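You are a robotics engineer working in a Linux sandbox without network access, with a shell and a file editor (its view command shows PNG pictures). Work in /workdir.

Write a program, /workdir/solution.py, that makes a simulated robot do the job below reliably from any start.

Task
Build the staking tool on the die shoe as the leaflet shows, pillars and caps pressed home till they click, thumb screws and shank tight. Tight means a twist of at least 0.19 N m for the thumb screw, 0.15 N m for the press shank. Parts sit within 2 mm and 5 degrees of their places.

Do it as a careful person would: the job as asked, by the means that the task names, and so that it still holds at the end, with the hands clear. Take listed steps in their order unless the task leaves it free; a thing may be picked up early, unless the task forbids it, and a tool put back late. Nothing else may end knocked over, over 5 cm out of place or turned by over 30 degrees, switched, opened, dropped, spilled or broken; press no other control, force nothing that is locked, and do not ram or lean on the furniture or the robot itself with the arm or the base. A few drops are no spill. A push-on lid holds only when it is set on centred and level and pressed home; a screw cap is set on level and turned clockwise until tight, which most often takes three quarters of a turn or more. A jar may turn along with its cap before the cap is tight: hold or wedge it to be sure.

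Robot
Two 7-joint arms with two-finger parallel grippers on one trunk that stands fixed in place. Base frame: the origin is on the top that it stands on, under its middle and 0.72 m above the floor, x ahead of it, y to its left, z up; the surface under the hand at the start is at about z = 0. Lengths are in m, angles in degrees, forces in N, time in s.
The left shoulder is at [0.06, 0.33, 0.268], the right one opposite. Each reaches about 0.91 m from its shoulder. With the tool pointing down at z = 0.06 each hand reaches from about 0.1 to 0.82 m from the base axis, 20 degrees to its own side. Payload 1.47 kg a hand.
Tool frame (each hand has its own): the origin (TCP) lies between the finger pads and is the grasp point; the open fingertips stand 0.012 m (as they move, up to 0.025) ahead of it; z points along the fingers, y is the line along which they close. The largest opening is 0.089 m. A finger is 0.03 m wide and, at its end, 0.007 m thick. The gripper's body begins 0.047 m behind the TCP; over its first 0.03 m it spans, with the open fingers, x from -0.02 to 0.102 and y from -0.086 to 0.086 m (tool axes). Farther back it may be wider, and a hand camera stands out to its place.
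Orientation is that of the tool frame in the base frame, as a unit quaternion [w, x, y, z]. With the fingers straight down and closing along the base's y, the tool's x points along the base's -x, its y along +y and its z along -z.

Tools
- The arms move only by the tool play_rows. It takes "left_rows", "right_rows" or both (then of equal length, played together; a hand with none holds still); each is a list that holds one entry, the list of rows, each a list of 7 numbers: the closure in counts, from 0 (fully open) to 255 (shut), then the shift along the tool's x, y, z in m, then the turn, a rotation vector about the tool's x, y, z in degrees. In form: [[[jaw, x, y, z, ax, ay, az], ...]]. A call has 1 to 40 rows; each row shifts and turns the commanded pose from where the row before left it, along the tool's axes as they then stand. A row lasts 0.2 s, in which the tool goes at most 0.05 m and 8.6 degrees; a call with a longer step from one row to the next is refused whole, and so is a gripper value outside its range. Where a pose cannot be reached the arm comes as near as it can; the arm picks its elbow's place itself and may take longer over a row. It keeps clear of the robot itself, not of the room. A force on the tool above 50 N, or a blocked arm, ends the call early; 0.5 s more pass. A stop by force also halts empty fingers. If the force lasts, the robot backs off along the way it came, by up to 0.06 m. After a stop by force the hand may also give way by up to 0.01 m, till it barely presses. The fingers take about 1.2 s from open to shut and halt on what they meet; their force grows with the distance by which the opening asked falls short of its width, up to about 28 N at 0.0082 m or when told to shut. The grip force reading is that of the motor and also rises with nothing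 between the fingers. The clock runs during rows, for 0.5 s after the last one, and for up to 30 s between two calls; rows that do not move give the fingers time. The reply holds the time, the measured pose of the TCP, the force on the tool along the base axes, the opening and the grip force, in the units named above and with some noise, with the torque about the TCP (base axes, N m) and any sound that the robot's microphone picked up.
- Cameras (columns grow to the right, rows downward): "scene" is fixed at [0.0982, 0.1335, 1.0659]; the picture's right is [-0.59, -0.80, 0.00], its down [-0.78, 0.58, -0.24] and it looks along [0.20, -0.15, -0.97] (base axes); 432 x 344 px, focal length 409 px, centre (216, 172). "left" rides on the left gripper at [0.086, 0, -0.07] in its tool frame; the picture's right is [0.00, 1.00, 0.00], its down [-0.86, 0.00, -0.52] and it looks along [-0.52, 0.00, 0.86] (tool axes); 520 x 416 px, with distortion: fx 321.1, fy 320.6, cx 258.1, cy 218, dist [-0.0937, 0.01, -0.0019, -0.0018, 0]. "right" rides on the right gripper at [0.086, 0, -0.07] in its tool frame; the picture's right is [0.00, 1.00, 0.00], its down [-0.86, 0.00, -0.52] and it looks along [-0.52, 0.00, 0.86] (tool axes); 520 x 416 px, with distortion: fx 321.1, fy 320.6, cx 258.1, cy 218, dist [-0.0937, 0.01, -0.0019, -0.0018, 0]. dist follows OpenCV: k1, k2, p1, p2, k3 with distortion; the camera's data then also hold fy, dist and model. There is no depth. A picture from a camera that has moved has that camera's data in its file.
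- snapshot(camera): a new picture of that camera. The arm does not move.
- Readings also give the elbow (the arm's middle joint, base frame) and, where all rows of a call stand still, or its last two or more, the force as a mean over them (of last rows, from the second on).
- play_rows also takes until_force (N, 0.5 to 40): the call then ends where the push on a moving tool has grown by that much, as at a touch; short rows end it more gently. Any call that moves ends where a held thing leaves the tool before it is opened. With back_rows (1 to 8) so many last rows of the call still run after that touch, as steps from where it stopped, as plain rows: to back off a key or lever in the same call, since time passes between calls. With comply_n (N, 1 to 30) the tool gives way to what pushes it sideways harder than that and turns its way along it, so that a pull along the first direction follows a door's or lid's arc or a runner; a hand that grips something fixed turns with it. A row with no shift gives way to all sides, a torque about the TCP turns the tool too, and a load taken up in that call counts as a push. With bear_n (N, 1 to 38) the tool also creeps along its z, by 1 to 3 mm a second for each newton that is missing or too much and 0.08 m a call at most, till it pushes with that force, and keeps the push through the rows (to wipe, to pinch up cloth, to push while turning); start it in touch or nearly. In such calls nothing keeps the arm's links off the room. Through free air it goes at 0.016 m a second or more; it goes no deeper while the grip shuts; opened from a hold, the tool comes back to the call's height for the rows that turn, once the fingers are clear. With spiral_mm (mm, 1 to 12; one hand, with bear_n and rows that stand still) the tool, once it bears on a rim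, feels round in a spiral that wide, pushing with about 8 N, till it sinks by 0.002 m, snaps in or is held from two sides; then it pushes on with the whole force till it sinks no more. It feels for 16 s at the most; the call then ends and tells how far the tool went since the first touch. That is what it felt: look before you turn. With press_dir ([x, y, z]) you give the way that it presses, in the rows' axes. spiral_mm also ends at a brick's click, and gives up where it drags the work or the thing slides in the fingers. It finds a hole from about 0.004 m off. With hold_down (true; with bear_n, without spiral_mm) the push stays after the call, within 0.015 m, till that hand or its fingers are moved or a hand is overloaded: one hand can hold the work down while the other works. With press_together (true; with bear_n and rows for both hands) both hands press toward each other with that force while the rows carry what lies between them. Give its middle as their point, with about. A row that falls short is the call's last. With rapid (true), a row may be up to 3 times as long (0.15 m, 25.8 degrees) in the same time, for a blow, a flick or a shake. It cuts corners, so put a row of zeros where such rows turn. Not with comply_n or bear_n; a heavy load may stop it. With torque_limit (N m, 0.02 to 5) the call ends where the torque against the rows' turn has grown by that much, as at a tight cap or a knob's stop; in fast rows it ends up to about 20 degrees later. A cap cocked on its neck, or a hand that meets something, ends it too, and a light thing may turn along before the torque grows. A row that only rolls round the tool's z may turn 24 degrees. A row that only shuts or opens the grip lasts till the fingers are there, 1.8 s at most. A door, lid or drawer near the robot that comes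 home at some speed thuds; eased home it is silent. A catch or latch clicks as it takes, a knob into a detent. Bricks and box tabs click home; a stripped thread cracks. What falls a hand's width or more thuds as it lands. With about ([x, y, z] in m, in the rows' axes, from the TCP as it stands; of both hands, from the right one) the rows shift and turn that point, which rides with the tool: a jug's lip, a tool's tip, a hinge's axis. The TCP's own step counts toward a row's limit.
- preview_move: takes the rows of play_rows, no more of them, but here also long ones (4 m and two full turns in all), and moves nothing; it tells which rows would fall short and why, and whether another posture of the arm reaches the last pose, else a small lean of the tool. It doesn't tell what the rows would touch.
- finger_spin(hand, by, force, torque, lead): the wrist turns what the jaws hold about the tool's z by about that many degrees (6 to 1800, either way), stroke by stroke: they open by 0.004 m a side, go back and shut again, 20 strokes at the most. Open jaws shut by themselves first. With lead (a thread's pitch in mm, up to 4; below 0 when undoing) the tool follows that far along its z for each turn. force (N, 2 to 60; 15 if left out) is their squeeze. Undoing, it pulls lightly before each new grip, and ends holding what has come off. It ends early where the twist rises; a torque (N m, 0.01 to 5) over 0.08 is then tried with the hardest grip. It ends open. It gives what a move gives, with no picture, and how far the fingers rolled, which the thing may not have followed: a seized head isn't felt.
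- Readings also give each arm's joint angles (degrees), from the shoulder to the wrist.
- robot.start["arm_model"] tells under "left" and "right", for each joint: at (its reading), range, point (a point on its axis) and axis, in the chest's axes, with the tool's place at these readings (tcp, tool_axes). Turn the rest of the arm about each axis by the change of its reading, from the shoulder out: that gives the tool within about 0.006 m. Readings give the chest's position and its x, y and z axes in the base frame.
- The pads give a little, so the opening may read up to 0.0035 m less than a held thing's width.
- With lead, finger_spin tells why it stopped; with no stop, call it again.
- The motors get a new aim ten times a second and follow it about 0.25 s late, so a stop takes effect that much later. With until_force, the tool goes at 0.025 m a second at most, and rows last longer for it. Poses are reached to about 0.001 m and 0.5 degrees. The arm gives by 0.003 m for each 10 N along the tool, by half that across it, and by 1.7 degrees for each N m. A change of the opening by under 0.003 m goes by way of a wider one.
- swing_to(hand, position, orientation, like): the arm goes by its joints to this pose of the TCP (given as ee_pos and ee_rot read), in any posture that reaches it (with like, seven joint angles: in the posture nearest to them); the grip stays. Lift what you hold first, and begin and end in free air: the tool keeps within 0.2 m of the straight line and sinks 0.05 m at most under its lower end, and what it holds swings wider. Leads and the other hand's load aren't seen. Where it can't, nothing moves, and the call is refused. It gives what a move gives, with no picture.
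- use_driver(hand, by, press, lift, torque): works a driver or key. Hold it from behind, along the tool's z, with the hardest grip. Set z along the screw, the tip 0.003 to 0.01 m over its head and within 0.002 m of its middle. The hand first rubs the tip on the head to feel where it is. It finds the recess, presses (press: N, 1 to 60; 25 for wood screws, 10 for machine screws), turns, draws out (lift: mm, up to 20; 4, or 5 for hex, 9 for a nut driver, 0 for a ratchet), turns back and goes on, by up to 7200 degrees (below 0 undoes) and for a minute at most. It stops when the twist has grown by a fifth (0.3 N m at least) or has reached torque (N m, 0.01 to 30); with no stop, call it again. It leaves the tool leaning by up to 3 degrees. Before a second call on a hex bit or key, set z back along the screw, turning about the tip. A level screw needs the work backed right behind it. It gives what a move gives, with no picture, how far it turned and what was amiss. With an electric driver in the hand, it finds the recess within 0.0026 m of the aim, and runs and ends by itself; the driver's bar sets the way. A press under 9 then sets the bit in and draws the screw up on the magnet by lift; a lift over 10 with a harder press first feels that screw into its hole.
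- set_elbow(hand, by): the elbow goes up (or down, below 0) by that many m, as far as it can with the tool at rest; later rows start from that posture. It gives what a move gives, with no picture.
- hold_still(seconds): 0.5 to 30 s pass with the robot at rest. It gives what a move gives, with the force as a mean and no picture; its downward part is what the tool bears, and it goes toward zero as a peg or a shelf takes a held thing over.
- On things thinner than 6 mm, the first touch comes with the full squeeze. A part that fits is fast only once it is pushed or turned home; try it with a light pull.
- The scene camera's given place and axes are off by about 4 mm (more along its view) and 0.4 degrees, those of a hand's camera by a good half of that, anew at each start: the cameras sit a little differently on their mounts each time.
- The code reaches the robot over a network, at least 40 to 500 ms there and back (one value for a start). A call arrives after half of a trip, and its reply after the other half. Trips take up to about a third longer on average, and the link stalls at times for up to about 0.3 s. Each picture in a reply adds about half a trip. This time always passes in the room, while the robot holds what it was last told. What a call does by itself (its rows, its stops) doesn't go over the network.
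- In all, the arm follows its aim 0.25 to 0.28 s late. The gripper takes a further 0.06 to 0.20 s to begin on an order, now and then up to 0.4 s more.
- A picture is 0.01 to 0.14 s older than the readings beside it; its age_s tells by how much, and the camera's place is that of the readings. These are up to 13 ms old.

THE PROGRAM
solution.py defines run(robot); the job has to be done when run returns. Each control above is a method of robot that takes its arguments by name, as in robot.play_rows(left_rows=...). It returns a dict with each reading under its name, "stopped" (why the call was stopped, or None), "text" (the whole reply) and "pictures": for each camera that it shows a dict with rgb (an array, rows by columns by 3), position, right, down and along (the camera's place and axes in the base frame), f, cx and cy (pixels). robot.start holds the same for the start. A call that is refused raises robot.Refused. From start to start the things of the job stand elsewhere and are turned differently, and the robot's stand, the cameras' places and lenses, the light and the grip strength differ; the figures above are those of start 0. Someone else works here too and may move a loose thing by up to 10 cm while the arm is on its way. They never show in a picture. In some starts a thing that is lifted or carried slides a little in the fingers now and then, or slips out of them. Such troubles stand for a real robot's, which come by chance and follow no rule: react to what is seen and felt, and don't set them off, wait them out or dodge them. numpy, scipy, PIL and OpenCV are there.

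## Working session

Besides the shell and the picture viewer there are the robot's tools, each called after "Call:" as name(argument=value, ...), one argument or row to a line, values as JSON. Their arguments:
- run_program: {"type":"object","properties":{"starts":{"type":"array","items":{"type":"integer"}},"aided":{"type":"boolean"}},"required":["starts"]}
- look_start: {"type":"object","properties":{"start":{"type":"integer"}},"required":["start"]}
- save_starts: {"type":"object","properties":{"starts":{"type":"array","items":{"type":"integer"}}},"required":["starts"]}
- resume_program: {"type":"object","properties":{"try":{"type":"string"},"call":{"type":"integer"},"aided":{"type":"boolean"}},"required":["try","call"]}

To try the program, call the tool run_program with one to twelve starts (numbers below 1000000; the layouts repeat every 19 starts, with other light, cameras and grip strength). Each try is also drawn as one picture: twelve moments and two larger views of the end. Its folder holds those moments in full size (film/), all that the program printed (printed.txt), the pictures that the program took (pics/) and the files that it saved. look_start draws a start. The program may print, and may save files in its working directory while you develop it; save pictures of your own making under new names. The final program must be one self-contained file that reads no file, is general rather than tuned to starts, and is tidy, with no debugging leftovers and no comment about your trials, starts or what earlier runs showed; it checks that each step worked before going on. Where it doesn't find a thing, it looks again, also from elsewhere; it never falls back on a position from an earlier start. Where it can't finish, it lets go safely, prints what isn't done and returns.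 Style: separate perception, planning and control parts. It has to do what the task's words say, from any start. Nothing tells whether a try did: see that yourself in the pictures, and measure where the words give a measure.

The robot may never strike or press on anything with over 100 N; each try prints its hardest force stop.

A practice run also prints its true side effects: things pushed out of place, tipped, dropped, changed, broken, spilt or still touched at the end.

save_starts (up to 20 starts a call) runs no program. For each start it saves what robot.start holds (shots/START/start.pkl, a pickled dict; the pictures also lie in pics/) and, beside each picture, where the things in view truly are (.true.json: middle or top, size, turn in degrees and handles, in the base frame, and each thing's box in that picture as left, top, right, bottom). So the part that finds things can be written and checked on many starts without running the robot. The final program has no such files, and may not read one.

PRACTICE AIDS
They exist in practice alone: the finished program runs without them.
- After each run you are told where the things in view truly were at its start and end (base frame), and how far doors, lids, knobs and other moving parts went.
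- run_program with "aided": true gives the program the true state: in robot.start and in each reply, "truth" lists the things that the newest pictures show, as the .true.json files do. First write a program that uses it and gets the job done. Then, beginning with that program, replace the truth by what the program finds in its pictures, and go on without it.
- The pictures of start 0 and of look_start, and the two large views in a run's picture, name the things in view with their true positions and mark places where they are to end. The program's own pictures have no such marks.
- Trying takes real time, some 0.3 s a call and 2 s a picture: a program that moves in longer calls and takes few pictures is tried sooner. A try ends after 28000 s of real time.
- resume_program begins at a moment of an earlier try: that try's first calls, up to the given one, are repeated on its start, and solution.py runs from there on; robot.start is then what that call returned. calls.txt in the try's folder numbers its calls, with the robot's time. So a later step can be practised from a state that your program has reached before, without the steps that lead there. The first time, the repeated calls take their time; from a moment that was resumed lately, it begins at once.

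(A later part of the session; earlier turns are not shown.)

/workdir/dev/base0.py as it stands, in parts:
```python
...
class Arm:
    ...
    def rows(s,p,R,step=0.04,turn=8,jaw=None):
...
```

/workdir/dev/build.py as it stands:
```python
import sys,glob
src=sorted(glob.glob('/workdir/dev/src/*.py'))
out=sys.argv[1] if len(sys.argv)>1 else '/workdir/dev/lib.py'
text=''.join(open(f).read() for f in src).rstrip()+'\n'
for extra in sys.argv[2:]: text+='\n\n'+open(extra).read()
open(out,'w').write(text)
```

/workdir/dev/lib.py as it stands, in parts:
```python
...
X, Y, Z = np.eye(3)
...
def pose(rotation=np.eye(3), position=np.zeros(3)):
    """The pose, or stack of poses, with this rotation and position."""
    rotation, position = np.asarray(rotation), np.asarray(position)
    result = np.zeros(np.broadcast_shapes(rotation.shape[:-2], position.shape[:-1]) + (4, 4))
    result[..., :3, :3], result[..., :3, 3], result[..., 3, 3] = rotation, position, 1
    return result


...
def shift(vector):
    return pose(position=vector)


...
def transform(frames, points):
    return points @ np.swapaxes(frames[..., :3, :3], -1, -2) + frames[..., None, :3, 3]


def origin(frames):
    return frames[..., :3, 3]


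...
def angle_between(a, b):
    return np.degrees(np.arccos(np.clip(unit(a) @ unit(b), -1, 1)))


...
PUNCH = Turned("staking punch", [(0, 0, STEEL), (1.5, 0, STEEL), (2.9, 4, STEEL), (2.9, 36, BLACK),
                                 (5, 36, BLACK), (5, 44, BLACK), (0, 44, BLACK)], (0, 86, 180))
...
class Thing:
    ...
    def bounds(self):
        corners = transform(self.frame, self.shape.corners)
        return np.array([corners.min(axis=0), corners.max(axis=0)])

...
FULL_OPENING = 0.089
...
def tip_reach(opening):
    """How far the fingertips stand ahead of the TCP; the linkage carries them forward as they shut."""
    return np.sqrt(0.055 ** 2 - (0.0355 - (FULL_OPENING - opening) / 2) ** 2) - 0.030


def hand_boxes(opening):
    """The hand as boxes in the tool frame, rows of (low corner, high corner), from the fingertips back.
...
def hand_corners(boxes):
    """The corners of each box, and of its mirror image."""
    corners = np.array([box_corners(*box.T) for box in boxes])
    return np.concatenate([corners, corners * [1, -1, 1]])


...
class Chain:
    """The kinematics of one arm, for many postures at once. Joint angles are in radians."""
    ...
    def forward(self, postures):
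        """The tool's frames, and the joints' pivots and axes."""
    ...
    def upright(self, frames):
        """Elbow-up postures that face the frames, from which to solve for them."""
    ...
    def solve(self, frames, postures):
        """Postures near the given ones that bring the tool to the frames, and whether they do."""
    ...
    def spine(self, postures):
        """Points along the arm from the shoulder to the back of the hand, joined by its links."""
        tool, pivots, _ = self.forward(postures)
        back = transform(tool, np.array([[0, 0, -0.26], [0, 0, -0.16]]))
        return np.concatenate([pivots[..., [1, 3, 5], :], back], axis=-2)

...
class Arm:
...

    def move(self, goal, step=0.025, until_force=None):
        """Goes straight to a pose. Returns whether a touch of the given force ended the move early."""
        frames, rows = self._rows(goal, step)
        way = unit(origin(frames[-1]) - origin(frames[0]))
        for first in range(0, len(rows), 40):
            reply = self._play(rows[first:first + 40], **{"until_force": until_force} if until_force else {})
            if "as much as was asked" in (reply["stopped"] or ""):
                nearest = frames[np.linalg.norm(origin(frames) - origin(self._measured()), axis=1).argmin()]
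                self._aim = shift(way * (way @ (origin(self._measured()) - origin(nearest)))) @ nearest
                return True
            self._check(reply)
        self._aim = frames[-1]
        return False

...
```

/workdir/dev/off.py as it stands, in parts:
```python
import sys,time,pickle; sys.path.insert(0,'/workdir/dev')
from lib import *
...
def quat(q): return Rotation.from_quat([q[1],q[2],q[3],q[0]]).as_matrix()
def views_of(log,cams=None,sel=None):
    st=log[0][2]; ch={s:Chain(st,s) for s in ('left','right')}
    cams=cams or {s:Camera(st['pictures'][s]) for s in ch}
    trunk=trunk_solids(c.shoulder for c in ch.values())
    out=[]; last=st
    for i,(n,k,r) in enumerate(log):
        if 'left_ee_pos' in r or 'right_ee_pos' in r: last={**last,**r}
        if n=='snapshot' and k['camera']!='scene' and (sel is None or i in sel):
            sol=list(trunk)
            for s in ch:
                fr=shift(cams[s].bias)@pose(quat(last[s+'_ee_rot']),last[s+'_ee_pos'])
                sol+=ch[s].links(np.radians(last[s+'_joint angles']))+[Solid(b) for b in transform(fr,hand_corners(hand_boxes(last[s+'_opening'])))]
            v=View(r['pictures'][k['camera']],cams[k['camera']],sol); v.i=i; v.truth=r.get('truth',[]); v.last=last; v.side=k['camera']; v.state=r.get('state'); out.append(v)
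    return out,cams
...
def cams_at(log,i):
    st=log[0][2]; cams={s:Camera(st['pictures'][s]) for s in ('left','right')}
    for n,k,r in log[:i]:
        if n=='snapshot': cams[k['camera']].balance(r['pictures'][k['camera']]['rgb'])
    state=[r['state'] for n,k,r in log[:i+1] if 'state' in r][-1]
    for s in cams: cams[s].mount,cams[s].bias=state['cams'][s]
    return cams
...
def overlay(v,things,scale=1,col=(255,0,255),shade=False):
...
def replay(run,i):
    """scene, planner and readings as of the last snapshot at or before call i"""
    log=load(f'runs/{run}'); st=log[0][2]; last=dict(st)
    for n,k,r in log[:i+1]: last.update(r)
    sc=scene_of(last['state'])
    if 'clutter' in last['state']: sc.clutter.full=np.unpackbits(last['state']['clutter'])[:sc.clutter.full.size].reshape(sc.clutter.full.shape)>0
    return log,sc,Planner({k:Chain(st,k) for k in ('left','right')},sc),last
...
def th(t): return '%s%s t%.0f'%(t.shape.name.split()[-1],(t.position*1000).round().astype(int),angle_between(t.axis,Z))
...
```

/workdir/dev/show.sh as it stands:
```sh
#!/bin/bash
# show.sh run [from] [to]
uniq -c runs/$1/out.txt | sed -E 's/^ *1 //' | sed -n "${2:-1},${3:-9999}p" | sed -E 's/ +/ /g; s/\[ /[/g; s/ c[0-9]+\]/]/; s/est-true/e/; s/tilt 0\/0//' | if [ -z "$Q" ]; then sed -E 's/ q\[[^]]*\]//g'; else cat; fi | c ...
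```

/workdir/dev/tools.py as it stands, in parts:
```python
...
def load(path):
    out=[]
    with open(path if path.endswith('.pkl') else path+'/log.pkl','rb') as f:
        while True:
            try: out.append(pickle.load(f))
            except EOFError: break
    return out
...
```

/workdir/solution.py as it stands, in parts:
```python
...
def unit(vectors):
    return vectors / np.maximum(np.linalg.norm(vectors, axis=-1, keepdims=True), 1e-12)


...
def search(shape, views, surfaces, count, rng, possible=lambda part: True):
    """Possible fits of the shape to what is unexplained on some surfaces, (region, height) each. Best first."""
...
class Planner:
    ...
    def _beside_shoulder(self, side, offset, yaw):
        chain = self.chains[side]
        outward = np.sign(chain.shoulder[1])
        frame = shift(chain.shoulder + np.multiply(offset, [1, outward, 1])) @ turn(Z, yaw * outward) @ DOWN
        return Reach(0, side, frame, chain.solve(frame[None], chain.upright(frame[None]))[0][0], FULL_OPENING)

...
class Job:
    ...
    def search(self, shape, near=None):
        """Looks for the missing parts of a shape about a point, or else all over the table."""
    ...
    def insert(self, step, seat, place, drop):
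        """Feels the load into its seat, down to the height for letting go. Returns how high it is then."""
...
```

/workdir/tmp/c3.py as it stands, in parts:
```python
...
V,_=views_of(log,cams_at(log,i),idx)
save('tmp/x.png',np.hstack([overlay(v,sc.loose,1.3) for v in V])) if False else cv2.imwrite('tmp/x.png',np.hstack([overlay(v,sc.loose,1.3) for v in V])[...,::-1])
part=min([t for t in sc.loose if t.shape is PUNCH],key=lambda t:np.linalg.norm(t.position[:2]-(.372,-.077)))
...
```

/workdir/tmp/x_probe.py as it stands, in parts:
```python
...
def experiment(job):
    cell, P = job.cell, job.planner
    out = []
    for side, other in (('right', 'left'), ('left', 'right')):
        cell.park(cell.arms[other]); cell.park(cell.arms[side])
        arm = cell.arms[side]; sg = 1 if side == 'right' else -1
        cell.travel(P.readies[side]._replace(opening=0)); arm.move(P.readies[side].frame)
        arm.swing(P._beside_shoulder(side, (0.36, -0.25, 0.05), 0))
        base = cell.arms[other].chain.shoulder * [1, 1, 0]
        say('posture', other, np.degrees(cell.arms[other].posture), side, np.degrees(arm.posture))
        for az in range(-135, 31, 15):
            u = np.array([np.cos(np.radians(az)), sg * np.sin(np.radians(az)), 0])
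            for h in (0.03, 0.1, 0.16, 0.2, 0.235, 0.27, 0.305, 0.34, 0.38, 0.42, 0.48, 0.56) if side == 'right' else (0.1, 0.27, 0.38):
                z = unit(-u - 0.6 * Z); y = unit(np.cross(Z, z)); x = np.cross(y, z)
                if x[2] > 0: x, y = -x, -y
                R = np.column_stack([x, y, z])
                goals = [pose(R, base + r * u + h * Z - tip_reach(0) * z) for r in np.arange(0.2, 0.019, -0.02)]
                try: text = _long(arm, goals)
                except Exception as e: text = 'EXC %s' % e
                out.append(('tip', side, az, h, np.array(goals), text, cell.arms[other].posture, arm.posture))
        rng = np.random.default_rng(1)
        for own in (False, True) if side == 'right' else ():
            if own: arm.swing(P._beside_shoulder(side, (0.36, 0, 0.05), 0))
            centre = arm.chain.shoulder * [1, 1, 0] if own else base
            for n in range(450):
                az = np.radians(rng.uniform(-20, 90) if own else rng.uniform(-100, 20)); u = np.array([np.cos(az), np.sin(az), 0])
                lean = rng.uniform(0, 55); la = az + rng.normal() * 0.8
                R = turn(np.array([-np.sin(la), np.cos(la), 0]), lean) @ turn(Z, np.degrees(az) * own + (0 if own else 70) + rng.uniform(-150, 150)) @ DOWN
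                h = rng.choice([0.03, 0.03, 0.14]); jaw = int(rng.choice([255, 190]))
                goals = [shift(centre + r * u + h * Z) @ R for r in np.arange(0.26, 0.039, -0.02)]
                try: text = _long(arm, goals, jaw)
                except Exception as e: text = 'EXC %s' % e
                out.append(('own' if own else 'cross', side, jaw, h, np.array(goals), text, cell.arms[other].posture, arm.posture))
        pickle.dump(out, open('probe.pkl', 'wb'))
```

Call:
run_program(
  starts=[16],
  aided=true,
)

```text
start 16: the program ran to its end; ended at 195 s after 1103 calls; force stops 0; side effects: none; picture: runs/024_start16/film.png
truly, at the start (base frame, m): anvil block middle [0.195, -0.276, 0.008], turned -84.0 degrees; punch plate middle [0.394, -0.309, 0.006], turned 37.0 degrees; backing plate middle [0.143, -0.522, 0.008], turned 120.0 degrees; dowel pin middle [0.477, 0.05, 0.015], turned 44.0 degrees; stop post middle [0.505, 0.256, 0.029], turned 48.0 degrees; die spring middle [0.224, -0.108, 0.024], turned 80.0 degrees; staking punch middle [0.401, -0.142, 0.004], turned -128.0 degrees; dowel pin middle [0.203, -0.01, 0.015], turned 34.0 degrees; stop post middle [0.24, 0.255, 0.029], turned -90.0 degrees; die spring middle [0.446, -0.503, 0.024], turned -108.0 degrees; staking punch middle [0.457, 0.113, 0.004], turned 8.0 degrees; guide pillar middle [0.423, 0.185, 0.05], turned -90.0 degrees; thumb screw middle [0.564, 0.133, 0.02], turned -144.0 degrees; pillar cap middle [0.229, -0.516, 0.008], turned -173.0 degrees; guide pillar middle [0.423, 0.135, 0.05], turned -90.0 degrees; thumb screw middle [0.254, -0.235, 0.02], turned 62.0 degrees
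truly, at the end (base frame, m): anvil block middle [0.195, -0.276, 0.008], turned -84.0 degrees; punch plate middle [0.394, -0.309, 0.006], turned 37.0 degrees; backing plate middle [0.143, -0.522, 0.008], turned 120.0 degrees; dowel pin middle [0.477, 0.05, 0.015], turned 44.0 degrees; stop post middle [0.505, 0.256, 0.029], turned 48.0 degrees; die spring middle [0.224, -0.108, 0.024], turned 80.0 degrees; staking punch middle [0.401, -0.142, 0.004], turned -128.0 degrees; stop post middle [0.24, 0.255, 0.029], turned -90.0 degrees; staking punch middle [0.457, 0.113, 0.004], turned 8.0 degrees; guide pillar middle [0.423, 0.185, 0.05], turned -90.0 degrees; thumb screw middle [0.564, 0.133, 0.02], turned -144.0 degrees; pillar cap middle [0.229, -0.516, 0.008], turned -173.0 degrees; guide pillar middle [0.423, 0.135, 0.05], turned -90.0 degrees; thumb screw middle [0.254, -0.235, 0.02], turned 62.0 degrees; press shank middle [0.447, -0.219, 0.028], turned 118.0 degrees; narrow yellow plug middle [0.288, -0.865, 0.004], turned 0.0 degrees
left 21 troubles 0
```

```bash
cd /workdir && cp tmp/solution_023.py solution.py; cat runs/024_start16/out.txt | head; cat > tmp/pr1.py <<'E'
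import sys,re; sys.path.insert(0,'dev')
from off import *
D=pickle.load(open('runs/024_start16/probe.pkl','rb'))
def parse(t):
    m=re.search(r'\(row (\d+): ([^;]*); short by ([\d.]+) m and ([\d.]+) deg',t)
    return (int(m[1]),m[2],float(m[3]),float(m[4])) if m else None
if __name__=='__main__':
  print(Counter((d[0],(parse(d[5]) or [0,d[5][:40]])[1]) for d in D))
  for side in('right','left'):
    T=[d for d in D if d[0]=='tip' and d[1]==side]; hs=sorted({d[3] for d in T})
    print('az  ',' '.join('%5d'%(h*1000) for h in hs))
    for az in sorted({d[2] for d in T}):
        row=[]
        for d in T:
            if d[2]==az:
                p=parse(d[5]); row.append('   --' if not p else '%4d%s'%(200-20*(p[0]-1)+p[2]*1000,{'the arm would meet the other arm':'o',"the arm would meet the robot's body":'b'}.get(p[1],'?')) if p[0]>1 else '    x')
        print('%4d'%az,' '.join(row))
E
python tmp/pr1.py
```

```text
[12 24s c2] posture left [-57.4   2.9  -8.6  93.8   0.2  83.4 -96. ] right [  29.6   -7.9    4.9  110.8    0.5   77.1 -145.8]
[23 190s c9] posture right [-52.    2.9 -14.6  93.9   0.9  83.3 -96.7] left [  30.2   -8.     4.3  110.8    0.5   77.1 -145.6]
[23 190s c9] end; rss MB 153
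Counter({('own', "the arm would meet the robot's body"): 302, ('cross', "the arm would meet the robot's body"): 143, ('cross', 'the arm would meet the other arm'): 101, ('own', 'joint 2, 7 at its end (1 is at the shoulder)'): 98, ('cross', 'joint 7 at its end (1 is at the shoulder)'): 67, ('cross', 'the arm is stretched'): 51, ('tip', "the arm would meet the robot's body"): 46, ('tip', 'the arm is stretched'): 42, ('cross', 'joint 1, 7 at its end (1 is at the shoulder)'): 36, ('own', 'joint 4 at its end (1 is at the shoulder)'): 36, ('tip', 'joint 1, 7 at its end (1 is at the shoulder)'): 30, ('tip', 'joint 2, 7 at its end (1 is at the shoulder)'): 28, ('tip', 'the arm would meet the other arm'): 23, ('cross', 'joint 1 at its end (1 is at the shoulder)'): 23, ('cross', 'joint 2, 7 at its end (1 is at the shoulder)'): 13, ('cross', 'joint 1, 2 at its end (1 is at the shoulder)'): 11, ('tip', 'joint 7 at its end (1 is at the shoulder)'): 5, ('cross', 'joint 1, 2, 7 at its end (1 is at the shoulder)'): 5, ('own', 'joint 1 at its end (1 is at the shoulder)'): 5, ('own', 'joint 1, 7 at its end (1 is at the shoulder)'): 4, ('tip', 'joint 1, 2, 7 at its end (1 is at the shoulder)'): 3, ('tip', 'every row is in reach'): 2, ('own', 'joint 4, 7 at its end (1 is at the shoulder)'): 2, ('own', 'joint 7 at its end (1 is at the shoulder)'): 2, ('tip', 'joint 1 at its end (1 is at the shoulder)'): 1, ('own', 'joint 1, 2, 7 at its end (1 is at the shoulder)'): 1})
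az      30   100   160   200   235   270   305   340   380   420   480   560
-135     x     x     x     x     x     x     x     x     x     x     x     x
-120     x     x     x     x     x     x     x     x     x     x     x     x
-105     x     x     x     x     x     x     x     x   65o   57o   45o    --
 -90     x   74b  118?   74o   97?   85o   65o   91o   90o   63o   49o    --
 -75   79b   71b   71o   71o   94?   97o   78o  111o  111o   87o   55o   36?
 -60   92?     x     x     x     x     x     x     x     x     x     x     x
 -45     x     x     x     x     x     x     x     x     x     x     x     x
 -30     x     x     x     x     x     x     x     x     x     x     x     x
 -15     x     x     x     x     x     x     x     x     x     x     x     x
   0     x     x     x     x     x     x     x     x     x     x     x     x
  15     x     x     x     x     x     x     x     x     x     x     x     x
  30     x     x     x     x     x     x     x     x     x     x     x     x
az     100   270   380
-135     x     x     x
-120     x     x     x
-105     x     x   75o
 -90   74b   90o   98o
 -75   71b  102o  117o
 -60     x     x     x
 -45     x     x     x
 -30     x     x     x
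 -15     x     x     x
   0     x     x     x
  15     x     x     x
  30     x     x     x
```

```bash
cd /workdir && sed -i 's/(0.36, -0.25, 0.05), 0))/(0.36, -0.25, 0.05), 145))/; s/(0.36, 0, 0.05), 0))/(0.36, 0, 0.05), 180))/; s/if x\[2\] > 0: x, y/if x[2] < 0: x, y/; s/turn(Z, np.degrees(az) \* own + (0 if own else 70) + rng.uniform(-150, 150))/turn(Z, 180 + np.degrees(az) * own + (0 if own else 65) + rng.uniform(-140, 140))/; s/range(450)/range(700)/' tmp/x_probe.py && python - <<'E'
p='/workdir/tmp/x_probe.py'; t=open(p).read()
t=t.replace("P._beside_shoulder(side, (0.36, -0.25, 0.05), 145)","P._beside_shoulder(side, (0.33, -0.33, 0.05), 135)")
t=t.replace("z = unit(-u - 0.6 * Z)","z = unit(-u - 0.9 * Z + 0.5 * sg * Y)")
open(p,'w').write(t)
E
python dev/build.py solution.py dev/hook.py tmp/x_probe.py
```

```text
(no output)
```

Call:
run_program(
  starts=[16],
  aided=true,
)

```text
start 16: the program ran to its end; ended at 265 s after 1604 calls; force stops 0; side effects: none; picture: runs/025_start16/film.png
truly, at the start (base frame, m): anvil block middle [0.195, -0.276, 0.008], turned -84.0 degrees; punch plate middle [0.394, -0.309, 0.006], turned 37.0 degrees; backing plate middle [0.143, -0.522, 0.008], turned 120.0 degrees; dowel pin middle [0.477, 0.05, 0.015], turned 44.0 degrees; stop post middle [0.505, 0.256, 0.029], turned 48.0 degrees; die spring middle [0.224, -0.108, 0.024], turned 80.0 degrees; staking punch middle [0.401, -0.142, 0.004], turned -128.0 degrees; dowel pin middle [0.203, -0.01, 0.015], turned 34.0 degrees; stop post middle [0.24, 0.255, 0.029], turned -90.0 degrees; die spring middle [0.446, -0.503, 0.024], turned -108.0 degrees; staking punch middle [0.457, 0.113, 0.004], turned 8.0 degrees; guide pillar middle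 [0.423, 0.185, 0.05], turned -90.0 degrees; thumb screw middle [0.564, 0.133, 0.02], turned -144.0 degrees; pillar cap middle [0.229, -0.516, 0.008], turned -173.0 degrees; guide pillar middle [0.423, 0.135, 0.05], turned -90.0 degrees; thumb screw middle [0.254, -0.235, 0.02], turned 62.0 degrees
truly, at the end (base frame, m): anvil block middle [0.195, -0.276, 0.008], turned -84.0 degrees; punch plate middle [0.394, -0.309, 0.006], turned 37.0 degrees; backing plate middle [0.143, -0.522, 0.008], turned 120.0 degrees; dowel pin middle [0.477, 0.05, 0.015], turned 44.0 degrees; stop post middle [0.505, 0.256, 0.029], turned 48.0 degrees; die spring middle [0.224, -0.108, 0.024], turned 80.0 degrees; staking punch middle [0.401, -0.142, 0.004], turned -128.0 degrees; stop post middle [0.24, 0.255, 0.029], turned -90.0 degrees; staking punch middle [0.457, 0.113, 0.004], turned 8.0 degrees; guide pillar middle [0.423, 0.185, 0.05], turned -90.0 degrees; thumb screw middle [0.564, 0.133, 0.02], turned -144.0 degrees; pillar cap middle [0.229, -0.516, 0.008], turned -173.0 degrees; guide pillar middle [0.423, 0.135, 0.05], turned -90.0 degrees; thumb screw middle [0.254, -0.235, 0.02], turned 62.0 degrees; press shank middle [0.447, -0.219, 0.028], turned 118.0 degrees; narrow yellow plug middle [0.288, -0.865, 0.004], turned 0.0 degrees
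left 21 troubles 0
```

```bash
cd /workdir && cp tmp/solution_023.py solution.py; cat runs/025_start16/out.txt | head -4; sed -i 's/024_start16/025_start16/' tmp/pr1.py; python tmp/pr1.py | cut -c1-700
```

```text
[12 23s c2] posture left [-57.5   2.9  -8.6  93.8   0.2  83.4 -96. ] right [ 41.3  -2.2   3.7 104.6   0.   77.9  -0.1]
[24 260s c12] posture right [-61.1   2.9  -4.8  93.8   0.   83.4 -95.8] left [ 42.6  -2.5   2.2 105.    0.   77.6  -0.2]
[24 260s c12] end; rss MB 152
Counter({('own', "the arm would meet the robot's body"): 600, ('cross', "the arm would meet the robot's body"): 298, ('cross', 'the arm would meet the other arm'): 267, ('cross', 'the arm is stretched'): 129, ('tip', 'the arm would meet the other arm'): 89, ('own', 'joint 4 at its end (1 is at the shoulder)'): 88, ('tip', "the arm would meet the robot's body"): 52, ('tip', 'the arm is stretched'): 37, ('own', 'joint 2, 7 at its end (1 is at the shoulder)'): 5, ('own', 'joint 4, 7 at its end (1 is at the shoulder)'): 3, ('tip', 'every row is in reach'): 2, ('cross', 'joint 1, 2 at its end (1 is at the shoulder)'): 2, ('cross', 'joint 1 at its end (1 is at the shoulder)'): 2, ('cross', 'joint 
az      30   100   160   200   235   270   305   340   380   420   480   560
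-135     x     x     x     x     x     x     x     x     x     x     x     x
-120     x     x     x     x     x     x     x     x     x     x     x     x
-105     x     x     x     x     x     x     x  197b   66o   56o   44o    --
 -90     x   73b   73o   73o   80o   84o   64o   90o   89o   62o   47o    --
 -75   78b   70b   71o   71o   93o   96o   76o  110o  110o   85o   54o   28o
 -60   82b   78o   90o   85o  122o  124o  120o  125o  125o  100o   63o   43o
 -45   86b   98o  110o  109o  141o  144o  144o  132o  132o  107o   74o   57o
 -30   90b  111o  122o  122o  145o  150o  152o  140o  132o  109o   85o   69o
 -15   94b  115o  126o  127o  135o  141o  145o  136o  134o  109o   95o     x
   0   95b  103o  114o  116o  121o  117o  122o     x     x     x     x     x
  15     x     x     x     x     x     x     x     x     x     x     x     x
  30     x     x     x     x     x     x     x     x     x     x     x     x
az     100   270   380
-135     x     x     x
-120     x     x     x
-105     x     x   57o
 -90   72b   77o   79o
 -75   70b   91o  102o
 -60   71b  109o  119o
 -45   93o  136o  130o
 -30  107o  149o  132o
 -15  118o  146o  134o
   0  114o  128o     x
  15     x     x     x
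  30     x     x     x
```

```bash
cd /workdir && cat > tmp/pr2.py <<'E'
import sys; sys.path.insert(0,'tmp')
from pr1 import *
from scipy.optimize import least_squares
st=pickle.load(open('shots/16/start.pkl','rb')); CH={s:Chain(st,s) for s in ('left','right')}
def samples(kinds):
    S=[]
    for kind,side,a,h,goals,text,qo,q0 in D:
        p=parse(text)
        if kind not in kinds or side!='right' or not p or p[0]<2 or 'meet' not in p[1]: continue
        back=unit(origin(goals[0])-origin(goals[1])); f=shift(min(p[2],0.02)*back)@goals[p[0]-1]
        op=0 if kind=='tip' or a==255 else FULL_OPENING*(1-a/255)
        S.append((f,op,qo,q0,'body' in p[1],p[3],kind))
    F=np.array([s[0] for s in S]); q,ok=CH['right'].solve(F,CH['right'].upright(F))
    return [s+(qq,) for s,qq,o in zip(S,q,ok) if o]
def boxpts(op):
    P=[];I=[]
    for i,b in enumerate(hand_boxes(op)):
        g=np.array(list(itertools.product(*[np.linspace(l,h,max(2,int((h-l)/0.012)+1)) for l,h in b.T])))
        g=g[(np.isclose(g,b[0])|np.isclose(g,b[1])).any(axis=1)]; g=np.vstack([g,g*[1,-1,1]]); P.append(g); I+=[i]*len(g)
    return np.vstack(P),np.array(I)
def seg(P,a,b):
    t=np.clip((P-a)@(b-a)/((b-a)@(b-a)),0,1); return np.linalg.norm(P-a-t[...,None]*(b-a),axis=-1)
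if __name__=='__main__':
    S=samples(('tip','cross')); print(len(S))
    qo=S[0][2]; _,piv,ax=CH['left'].forward(qo); sh=CH['left'].shoulder; side=ax[1]*np.sign(ax[1][0]); up=ax[2]*np.sign(ax[2][2]); print(side,up,piv[3])
    BP={op:boxpts(op) for op in {s[1] for s in S}}; n=max(len(v[0]) for v in BP.values())
    H=np.array([transform(s[0],np.resize(BP[s[1]][0],(n,3))) for s in S]); HI=np.array([np.resize(BP[s[1]][1],n) for s in S])
    SP=np.array([CH['right'].spine(s[-1]) for s in S]); L=np.linspace(SP[:,1:-1],SP[:,2:],9).transpose(1,2,0,3)
    def dist(x,detail=False):
        R0,r1,b,r2,c,zt,r3,w1,w2,w3=x
        def obst(P): return np.array([seg(P,sh*[1,1,0],sh)-R0,seg(P,sh,sh+b*side)-r1,seg(P,sh+c*side,sh+c*side+zt*up)-r2,seg(P,sh,piv[3])-r3])
        h=obst(H); l=obst(L).min(-1)-np.array([w1,w2,w3])
        al=np.concatenate([np.stack([np.where(HI==i,h,9).min(-1) for i in range(8)],-1),l],-1)
        if detail: return al
        return al.min(axis=(0,2))
    x0=np.array([.07,.06,.08,.05,.07,.1,.055,.06,.05,.045])
    r=least_squares(lambda x:np.r_[dist(x),0.3*(x-x0)],x0,loss='soft_l1',f_scale=.003,diff_step=1e-2); print(r.x*1000); al=dist(r.x,True); d=al.min(axis=(0,2))
    print(np.percentile(d*1000,[1,5,25,50,75,95,99]))
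    who=np.array([np.unravel_index(al[:,i].argmin(),al[:,i].shape) for i in range(len(S))])
    for o in range(4):
        for part in range(11):
            m=(who==(o,part)).all(1)
            if m.sum()>2: print('obst',o,'part',part,m.sum(),np.percentile(d[m]*1000,[5,50,95]).round(0))
E
export OMP_NUM_THREADS=1 OPENBLAS_NUM_THREADS=1; time python tmp/pr2.py
```

```text
580
[ 0.84 -0.54  0.  ] [0.03 0.04 1.  ] [0.09 0.39 0.56]
[ 61.12  39.97  82.16  42.25  88.16 117.    75.18  47.81  47.87  47.41]
[-18.   -12.96  -5.45  -0.44   6.17  19.6   28.68]
obst 0 part 0 88 [-7.  8. 20.]
obst 0 part 3 64 [-11.   1.  11.]
obst 0 part 4 20 [-11.  -0.  18.]
obst 0 part 5 8 [-11.  -6.   8.]
obst 0 part 6 80 [-15.  -7.   5.]
obst 2 part 0 26 [-5.  9. 27.]
obst 2 part 3 12 [-3. -2.  5.]
obst 2 part 5 86 [-14.  -1.  25.]
obst 2 part 6 48 [-7. -2.  5.]
obst 2 part 7 6 [-15.   0.   7.]
obst 2 part 9 37 [-8.  0. 12.]
obst 2 part 10 55 [-2. -1. 11.]
obst 3 part 0 23 [-0. 12. 29.]
obst 3 part 5 8 [-19. -11.  -5.]
obst 3 part 6 11 [-26.  -8.  -1.]
obst 3 part 10 3 [-4. -1.  7.]
real	1m24.197s
user	1m20.987s
sys	0m3.107s
```

```bash
cd /workdir && cat > tmp/pr3.py <<'E'
import sys; sys.path.insert(0,'tmp')
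from pr2 import *
for kind in ('own','cross'):
    ps=[parse(d[5]) for d in D if d[0]==kind]; ps=[p for p in ps if p and p[0]>1 and 'meet' in p[1]]
    print(kind,np.percentile([p[2]*1000 for p in ps],[0,10,50,90,100]),np.percentile([p[3] for p in ps],[0,10,50,90,100]))
print([d[5] for d in D if d[0]=='own'][:3])
for kind in ('own','cross'):
  S=[s for s in samples((kind,)) if s[4]]; print(kind,len(S))
  sh=CH['right' if kind=='own' else 'left'].shoulder; rows=[]
  for s in S:
    P,I=boxpts(s[1]); W=transform(s[0],P); r=np.linalg.norm(W[:,:2]-sh[:2],axis=1)
    per=np.array([r[I==i].min() for i in range(8)]); k=r.argmin()
    sp=CH['right'].spine(s[-1]); L=np.linspace(sp[1:-1],sp[2:],9); lr=np.where(L[...,2]<0.33,np.linalg.norm(L[...,:2]-sh[:2],axis=-1),1).min(0)
    rows.append((I[k],r[k],W[k,2],s[1],np.degrees(s[-1][3]),lr.min(),angle_between(s[0][:3,2],-Z),*P[k]))
  R=np.array(rows)
  for i in range(8):
    for lo,hi in ((0,.025),(.025,.1),(.1,.16),(.16,.4)):
        m=(R[:,0]==i)&(R[:,2]>=lo)&(R[:,2]<hi)
        if m.sum()>3: print(' box',i,'z',lo,hi,m.sum(),np.percentile(R[m,1]*1000,[0,10,50,90,100]).round(0),'links',np.percentile(R[m,5]*1000,[0,50]).round(0))
E
export OMP_NUM_THREADS=1 OPENBLAS_NUM_THREADS=1; python tmp/pr3.py
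```

```text
own [ 4.  5. 14. 20. 23.] [0. 0. 0. 0. 0.]
cross [ 4.  5. 14. 21. 23.] [0. 0. 0. 0. 0.]
['right hand would fall short: row 7, 8, 9, 10, 11, 12 (row 7: joint 4 at its end (1 is at the shoulder); short by 0.01 m and 0.0 degrees; no clear posture reaches the last pose from here)', "right hand would fall short: row 8, 9, 10, 11, 12 (row 8: the arm would meet the robot's body; short by 0.02 m and 0.0 degrees; no clear posture reaches the last pose from here)", "right hand would fall short: row 11, 12 (row 11: the arm would meet the robot's body; short by 0.022 m and 0.0 degrees; no clear posture reaches the last pose from here)"]
own 565
 box 0 z 0 0.025 75 [ 55.  58.  69.  76. 229.] links [ 67. 158.]
 box 0 z 0.025 0.1 49 [53. 57. 66. 73. 78.] links [159. 192.]
 box 0 z 0.1 0.16 67 [49. 55. 64. 71. 73.] links [141. 196.]
 box 3 z 0.025 0.1 125 [ 44.  56.  66.  80. 164.] links [ 69. 129.]
 box 3 z 0.16 0.4 88 [ 44.  48.  55.  63. 209.] links [120. 164.]
 box 4 z 0.025 0.1 17 [ 62.  66.  78. 123. 172.] links [69. 78.]
 box 4 z 0.16 0.4 16 [ 54.  57.  60.  87. 125.] links [120. 163.]
 box 5 z 0.1 0.16 54 [ 52.  61.  86. 114. 126.] links [68. 74.]
 box 5 z 0.16 0.4 55 [ 46.  52.  65.  81. 120.] links [ 77. 131.]
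 box 6 z 0.1 0.16 4 [ 60.  86. 158. 177. 180.] links [148. 173.]
 box 6 z 0.16 0.4 4 [ 64.  65.  66. 106. 123.] links [111. 173.]
cross 234
 box 0 z 0 0.025 41 [52. 58. 70. 73. 78.] links [143. 191.]
 box 0 z 0.025 0.1 28 [ 54.  59.  70.  81. 226.] links [199. 219.]
 box 0 z 0.1 0.16 5 [54. 54. 55. 63. 67.] links [192. 197.]
 box 3 z 0.025 0.1 55 [ 50.  53.  63.  70. 177.] links [133. 175.]
 box 4 z 0.025 0.1 11 [ 48.  51.  61.  69. 162.] links [142. 157.]
 box 4 z 0.1 0.16 5 [54. 55. 60. 70. 75.] links [164. 167.]
 box 5 z 0.1 0.16 8 [50. 51. 59. 72. 79.] links [120. 135.]
 box 6 z 0.025 0.1 22 [49. 53. 58. 65. 74.] links [142. 175.]
 box 6 z 0.1 0.16 54 [43. 46. 53. 61. 73.] links [164. 189.]
```

```bash
cd /workdir && echo == 18; Q=1 W=190 dev/show.sh 023_start18 | awk '/Done: fit the punch plate/{f=1} f' | grep -v "settle\|track\|push " | head -34; echo == 6;  Q=1 W=190 dev/show.sh 023_start6 | awk '/Done: fit the punch plate/{f=1} f' | grep -v "track\|push \|NONE" | head -50
```

```text
== 18
Done: fit the punch plate
[522 1107s] relocate punch[222 223 4] t86 moved 0.3 e [-1. 0.2 0.1] tilt 86/86
[522 1107s] transfer NONE
[523 1118s] transfer NONE
[523 1118s] transfer NONE
[523 1118s] shove NONE
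[531 1142s] relocate punch[332 531 4] t86 moved 0.3 e [-1. -0.1 0.1] tilt 86/86
[531 1142s] transfer cost 12.6 grip c7.1 tip[0.1 10.4] drop20.0 | l c1.8 lean12 op24 q[-31 -4 -1 166 33 8 151] | l c3.7 lean75 op24 q[110 6 1 161 -66 80 168]
[539 1164s] pick opening 10.8 of 10.0
[554 1191s] insert height 20.0
[570 1223s] press force 10 ok True height 0.6
Done: fit the staking punch
[574 1232s] REFUSED swing_to it found no way there; nothing moved [246.1 209.1 146.8] [70.9 23.5 -0. 99.5 0. 57. 100.9] from [70.1 15.5 2.6 115.3 6.6 35.1 -22.4]
[578 1237s] relocate punch[222 223 4] t86 moved 0.5 e [-0.5 0.2 0.1] tilt 86/86
[578 1237s] transfer NONE
[579 1248s] transfer NONE
[580 1258s] transfer NONE
[580 1258s] shove NONE
[586 1271s] relocate punch[222 224 4] t86 moved 0.5 e [-0.5 0.7 0.1] tilt 86/86
[586 1271s] transfer NONE
[587 1282s] transfer NONE
[588 1292s] transfer NONE
[588 1292s] shove NONE
[597 1308s] relocate punch[222 223 4] t86 moved 0.5 e [-0.6 0.2 0.1] tilt 86/86
[597 1308s] transfer NONE
[598 1318s] transfer NONE
[599 1328s] transfer NONE
[599 1328s] shove NONE
[650 1414s] take_stock 18 views: 
[692 1494s] take_stock 18 views: punch[222 223 4] t86
[700 1516s] relocate punch[223 224 4] t86 moved 1.0 e [-0.3 0.7 0.1] tilt 86/86
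[700 1516s] transfer NONE
[700 1516s] transfer NONE
[700 1516s] transfer NONE
== 6
Done: fit the punch plate
[398 792s] settle punch m0.68 q0.49 d[-0. -0. 0.2] r0.6 e [-0.6 0.5 0.4] tilt 87/86
[398 792s] relocate punch[371 -76 4] t86 moved 0.2 e [-0.6 0.5 0.1] tilt 86/86
[399 808s] shove l c2.1 lean25 op0 q[40 34 1 104 18 62 -60] stroke [19.4 -72.4 0. ]
[413 841s] settle punch m0.77 q0.56 d[0.4 0.2 0.6] r11.3 e [-0.4 1.1 0.7] tilt 97/86
[413 841s] relocate punch[411 336 4] t86 moved 0.7 e [-0.8 0.9 0.1] tilt 86/86
[413 841s] transfer cost 3.7 grip c3.3 tip[-0.2 -10.4] drop2.1 | l c0.3 lean11 op24 q[-1 3 0 155 -30 20 -87] | l c0.1 lean11 op24 q[-4 14 -1 137 -20 33 -62]
[421 859s] pick opening 6.0 of 5.8
[436 882s] settle punch m0.96 q0.60 d[-0.1 -0. -0.1] r0.8 e [-1. 1. 0.] tilt 87/86
[436 882s] relocate punch[480 380 4] t86 moved 2.1 e [-0.9 1. 0.1] tilt 86/86
[436 882s] transfer cost 8.1 grip c6.6 tip[2.3 10.6] drop20.0 | l c0.1 lean26 op24 q[7 19 -1 129 -34 47 -43] | l c1.4 lean60 op24 q[82 11 0 139 -81 60 145]
[444 902s] pick opening 10.8 of 10.0
[453 920s] insert height 20.0
[456 922s] settle punch m0.27 q0.64 d[-0. -0. -0.2] r0.0 e [-0.9 1.2 -0.2] 
[463 934s] press force 10 ok True height -0.3
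Done: fit the staking punch
[472 953s] settle punch m0.67 q0.47 d[0.1 0.1 0.6] r0.2 e [0. 0. 0.7] tilt 86/86
[472 953s] relocate punch[370 -89 4] t86 moved 63.4 e [-0.1 -0. 0.1] tilt 86/86
[484 975s] settle punch m0.71 q0.50 d[-0. -0.1 -0. ] r0.8 e [-0.2 0.3 0.1] tilt 87/86
[484 975s] relocate punch[370 -89 4] t86 moved 0.4 e [-0.2 0.4 0.1] tilt 86/86
[485 985s] shove l c2.2 lean25 op0 q[41 35 1 102 18 63 -59] stroke [19.4 -72.4 0. ]
[502 1030s] settle punch m0.82 q0.53 d[-0. -0. -0.1] r1.2 e [-0.6 0. 0.1] tilt 87/86
[502 1030s] relocate punch[369 -100 4] t86 moved 64.3 e [-0.5 0.1 0.1] tilt 86/86
[512 1050s] settle punch m0.70 q0.49 d[-0.1 -0.1 -0.2] r0.9 e [-0.8 -0. -0.1] tilt 87/86
[512 1050s] relocate punch[369 -100 4] t86 moved 0.2 e [-0.7 0.1 0.1] tilt 86/86
[514 1069s] shove l c2.1 lean25 op0 q[42 36 1 101 18 63 -58] stroke [19.4 -72.4 0. ]
[530 1107s] settle punch m0.75 q0.49 d[0. -0. -0.] r1.0 e [-0.2 -0.4 0.1] tilt 87/86
[530 1107s] relocate punch[369 -109 4] t86 moved 66.1 e [-0.2 -0.4 0.1] tilt 86/86
[539 1128s] settle punch m0.67 q0.47 d[-1.2 -0.1 -3.4] r3.0 e [-1.4 -0.4 -3.2] tilt 83/86
[539 1128s] relocate punch[368 -109 1] t83 moved 3.6 e [-1.4 -0.4 -3.2] tilt 83/86
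[581 1207s] take_stock 18 views: 
[621 1276s] take_stock 18 views: punch[369 -109 4] t86
[629 1297s] settle punch m0.68 q0.46 d[-0. 0. -0.2] r0.3 e [0. -0.5 -0. ] tilt 86/86
[629 1297s] relocate punch[369 -110 4] t86 moved 0.2 e [0. -0.5 0.1] tilt 86/86
[631 1317s] shove r c2.3 lean25 op0 q[33 25 0 118 16 59 112] stroke [19.4 -72.4 0. ]
[644 1346s] settle punch m0.71 q0.47 d[-0.2 0. -0.5] r0.6 e [-1.5 -0.7 -0.3] tilt 87/86
[644 1346s] relocate punch[368 -120 4] t86 moved 65.6 e [-1.3 -0.7 0.1] tilt 86/86
[655 1366s] settle punch m0.89 q0.59 d[-0. 0.1 -0.1] r0.7 e [-1. -0.5 0. ] tilt 87/86
[655 1366s] relocate punch[368 -120 4] t86 moved 0.3 e [-1. -0.6 0.1] tilt 86/86
[656 1377s] shove r c1.7 lean40 op0 q[11 6 0 155 78 40 -60] stroke [37.5 65. 0. ]
[673 1421s] settle punch m0.89 q0.57 d[0. -0.3 0.3] r2.0 e [-0.8 -0.7 0.5] tilt 88/86
[673 1421s] relocate punch[368 -119 4] t86 moved 9.0 e [-0.9 -0.4 0.1] tilt 86/86
[674 1432s] shove r c1.9 lean40 op0 q[11 6 0 155 78 40 -60] stroke [37.5 65. 0. ]
[689 1467s] settle punch m0.82 q0.53 d[-0. -0.1 -0. ] r0.9 e [-1.1 -0.7 0.1] tilt 87/86
[689 1467s] relocate punch[368 -120 4] t86 moved 8.6 e [-1.1 -0.7 0.1] tilt 86/86
[690 1484s] shove r c1.9 lean40 op0 q[11 6 0 155 78 40 -60] stroke [37.5 65. 0. ]
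[742 1576s] take_stock 18 views: 
[783 1654s] take_stock 18 views: punch[368 -120 4] t86
[789 1673s] settle punch m0.71 q0.48 d[0.2 -0.2 0.4] r2.4 e [-0.6 -0.6 0.6] tilt 88/86
[789 1673s] relocate punch[368 -119 4] t86 moved 0.4 e [-0.8 -0.5 0.1] tilt 86/86
```

```bash
cd /workdir && cat > tmp/c7.py <<'E'
import sys; sys.path.insert(0,'/workdir/dev')
from off import *
log,sc,P,last=replay('023_start6',656)
for i in range(657,666):
    n,k,r=log[i]
    if 'right_ee_pos' in r and n!='snapshot':
        fr=pose(quat(r['right_ee_rot']),r['right_ee_pos']); C=transform(fr,hand_corners(hand_boxes(0)[:1]).reshape(-1,3))
        print(i,n,k.get('until_force'),transform(fr,tip_reach(0)*Z[None])*1000,'low %.1f'%(C[:,2].min()*1000),r['right_force'],(r.get('stopped') or '')[:40])
del log
log,sc,P,last=replay('023_start18',522)
idx=[k for k in range(523) if log[k][0]=='snapshot'][-2:]
V,_=views_of(log,cams_at(log,522),idx)
cv2.imwrite('tmp/x.png',np.hstack([overlay(v,sc.loose,1.3) for v in V])[...,::-1])
print([t.bounds()*1000 for t in sc.fixtures[-2:]],[(th(t),t.axis) for t in sc.loose if t.shape is PUNCH])
E
export OMP_NUM_THREADS=1 OPENBLAS_NUM_THREADS=1; python tmp/c7.py; for s in 3 15 16; do echo == $s; Q=1 W=200 dev/show.sh 023_start$s | grep -B2 "Trouble" | grep -v "^--\|relocate\|settle" | cut -c1-190; done
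```

```text
657 swing_to None [[ 260.39 -779.17  323.04]] low 323.0 [-0.1, 0.1, -0.5] 
658 swing_to None [[ 260.89 -778.97  323.04]] low 323.0 [0.3, 0.6, -0.2] 
659 swing_to None [[ 260.49 -779.27  323.04]] low 323.0 [0.1, 0.1, 0.3] 
660 play_rows None [[ 259.99 -780.07  323.14]] low 323.1 [0.4, -0.5, 0.0] 
661 swing_to None [[ 510.43 -422.67  155.86]] low 147.0 [0.6, -0.1, 1.0] 
662 swing_to None [[ 357.79 -157.21  114.21]] low 109.7 [-0.2, 0.4, 0.8] 
664 play_rows 5 [[ 359.03 -156.71    5.11]] low 0.6 [0.4, 0.1, 0.2] 
665 play_rows 8 [[ 364.48 -149.88    4.55]] low 0.0 [1.1, -1.8, -0.9] stopped in row 6 (right hand): the force
[array([[187.09, 237.95,   0.  ],
       [347.31, 463.11,  20.3 ]]), array([[172.32,   5.37,   0.  ],
       [262.35, 195.38,  20.2 ]])] [('punch[222 224   4] t86', array([-0.78, -0.62,  0.07])), ('punch[332 531   4] t86', array([-0.8 , -0.59,  0.07]))]
== 3
[99 226s] transfer cost 4.4 grip c2.9 tip[7.4 7.2] drop8.0 | r c0.7 lean30 op22 q[75 30 4 114 53 28 79] | r c0.6 lean30 op22 q[59 28 1 110 29 61 41]
[105 250s] REFUSED swing_to it found no way there; nothing moved [135.7 249. 189.8] [73.9 14.2 2. 112.4 37.4 42.2 97.9] from [24.1 -10.6 2.8 138.8 36.8 48.6 17. ]
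Trouble with the dowel pin: the robot refused: it found no way there; nothing moved
[161 362s] transfer cost 5.7 grip c3.0 tip[2.2 4.2] drop8.0 | r c1.9 lean30 op22 q[71 40 2 94 35 56 58] | r c0.6 lean30 op22 q[61 35 1 99 29 64 45]
[167 390s] REFUSED swing_to it found no way there; nothing moved [142.7 250.6 189.8] [70.1 27.9 1.3 88.9 30.6 71.6 68. ] from [22. -4.2 1.9 128.4 22.8 64. 4.1]
Trouble with the dowel pin: the robot refused: it found no way there; nothing moved
[429 942s] REFUSED swing_to it found no way there; nothing moved [217.9 222.9 160.6] [74. 23.5 0. 97.3 -0. 59.2 89. ] from [69.3 13. 3.7 114.2 4.8 38.8 159.1]
Trouble with the die spring: the robot refused: it found no way there; nothing moved
[430 942s] REFUSED swing_to it found no way there; nothing moved [217.9 222.9 160.6] [74. 23.5 0. 97.3 -0. 59.2 119. ] from [69.3 13. 3.7 114.2 4.8 38.8 159.1]
Trouble with the die spring: the robot refused: it found no way there; nothing moved
[961 2304s] REFUSED swing_to it found no way there; nothing moved [217.9 222.9 234.9] [74. 20.2 0. 89.7 -0. 70.1 -1. ] from [3.8 1.7 23.9 114. -1.1 64.5 -31.8]
Trouble with the pillar cap: the robot refused: it found no way there; nothing moved
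[963 2306s] REFUSED swing_to it found no way there; nothing moved [217.9 222.9 159.9] [74. 23.6 0. 97.3 -0. 59.1 29. ] from [39.4 13.5 11.4 107. -0.4 59.6 -1.7]
Trouble with the pillar cap: the robot refused: it found no way there; nothing moved
== 15
[663 1413s] track shank q0.53 d[-0.3 -0.7 0. ] r0.0 
[665 1418s] pick opening 24.5 of 23.2
Trouble with the press shank: stopped in row 6 (right hand): the held thing left the tool; the commanded pose is now the measured one
== 16
[164 348s] transfer cost 5.5 grip c1.6 tip[6. -1.] drop3.0 | l c3.2 lean15 op48 q[77 34 0 110 4 21 -10] | l c0.5 lean15 op54 q[59 21 1 126 19 21 -47]
[169 370s] REFUSED swing_to it found no way there; nothing moved [193.9 -263.6 161.2] [76.8 20.4 0.1 106.7 2.9 38.1 -9. ] from [33.2 7.3 -3.4 122.4 0.1 40.2 -37.3]
Trouble with the anvil block: the robot refused: it found no way there; nothing moved
[180 399s] transfer cost 7.0 grip c2.8 tip[0.3 3.6] drop0.0 | l c3.2 lean30 op54 q[72 33 8 121 20 -4 153] | l c0.8 lean30 op54 q[58 21 5 128 71 12 84]
[185 418s] REFUSED swing_to it found no way there; nothing moved [193.8 -264.1 136.7] [76.6 18.7 1.5 121.7 14.5 10.1 160.4] from [25.1 8.1 6.2 129.7 16.1 22.3 67.7]
Trouble with the anvil block: the robot refused: it found no way there; nothing moved
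```

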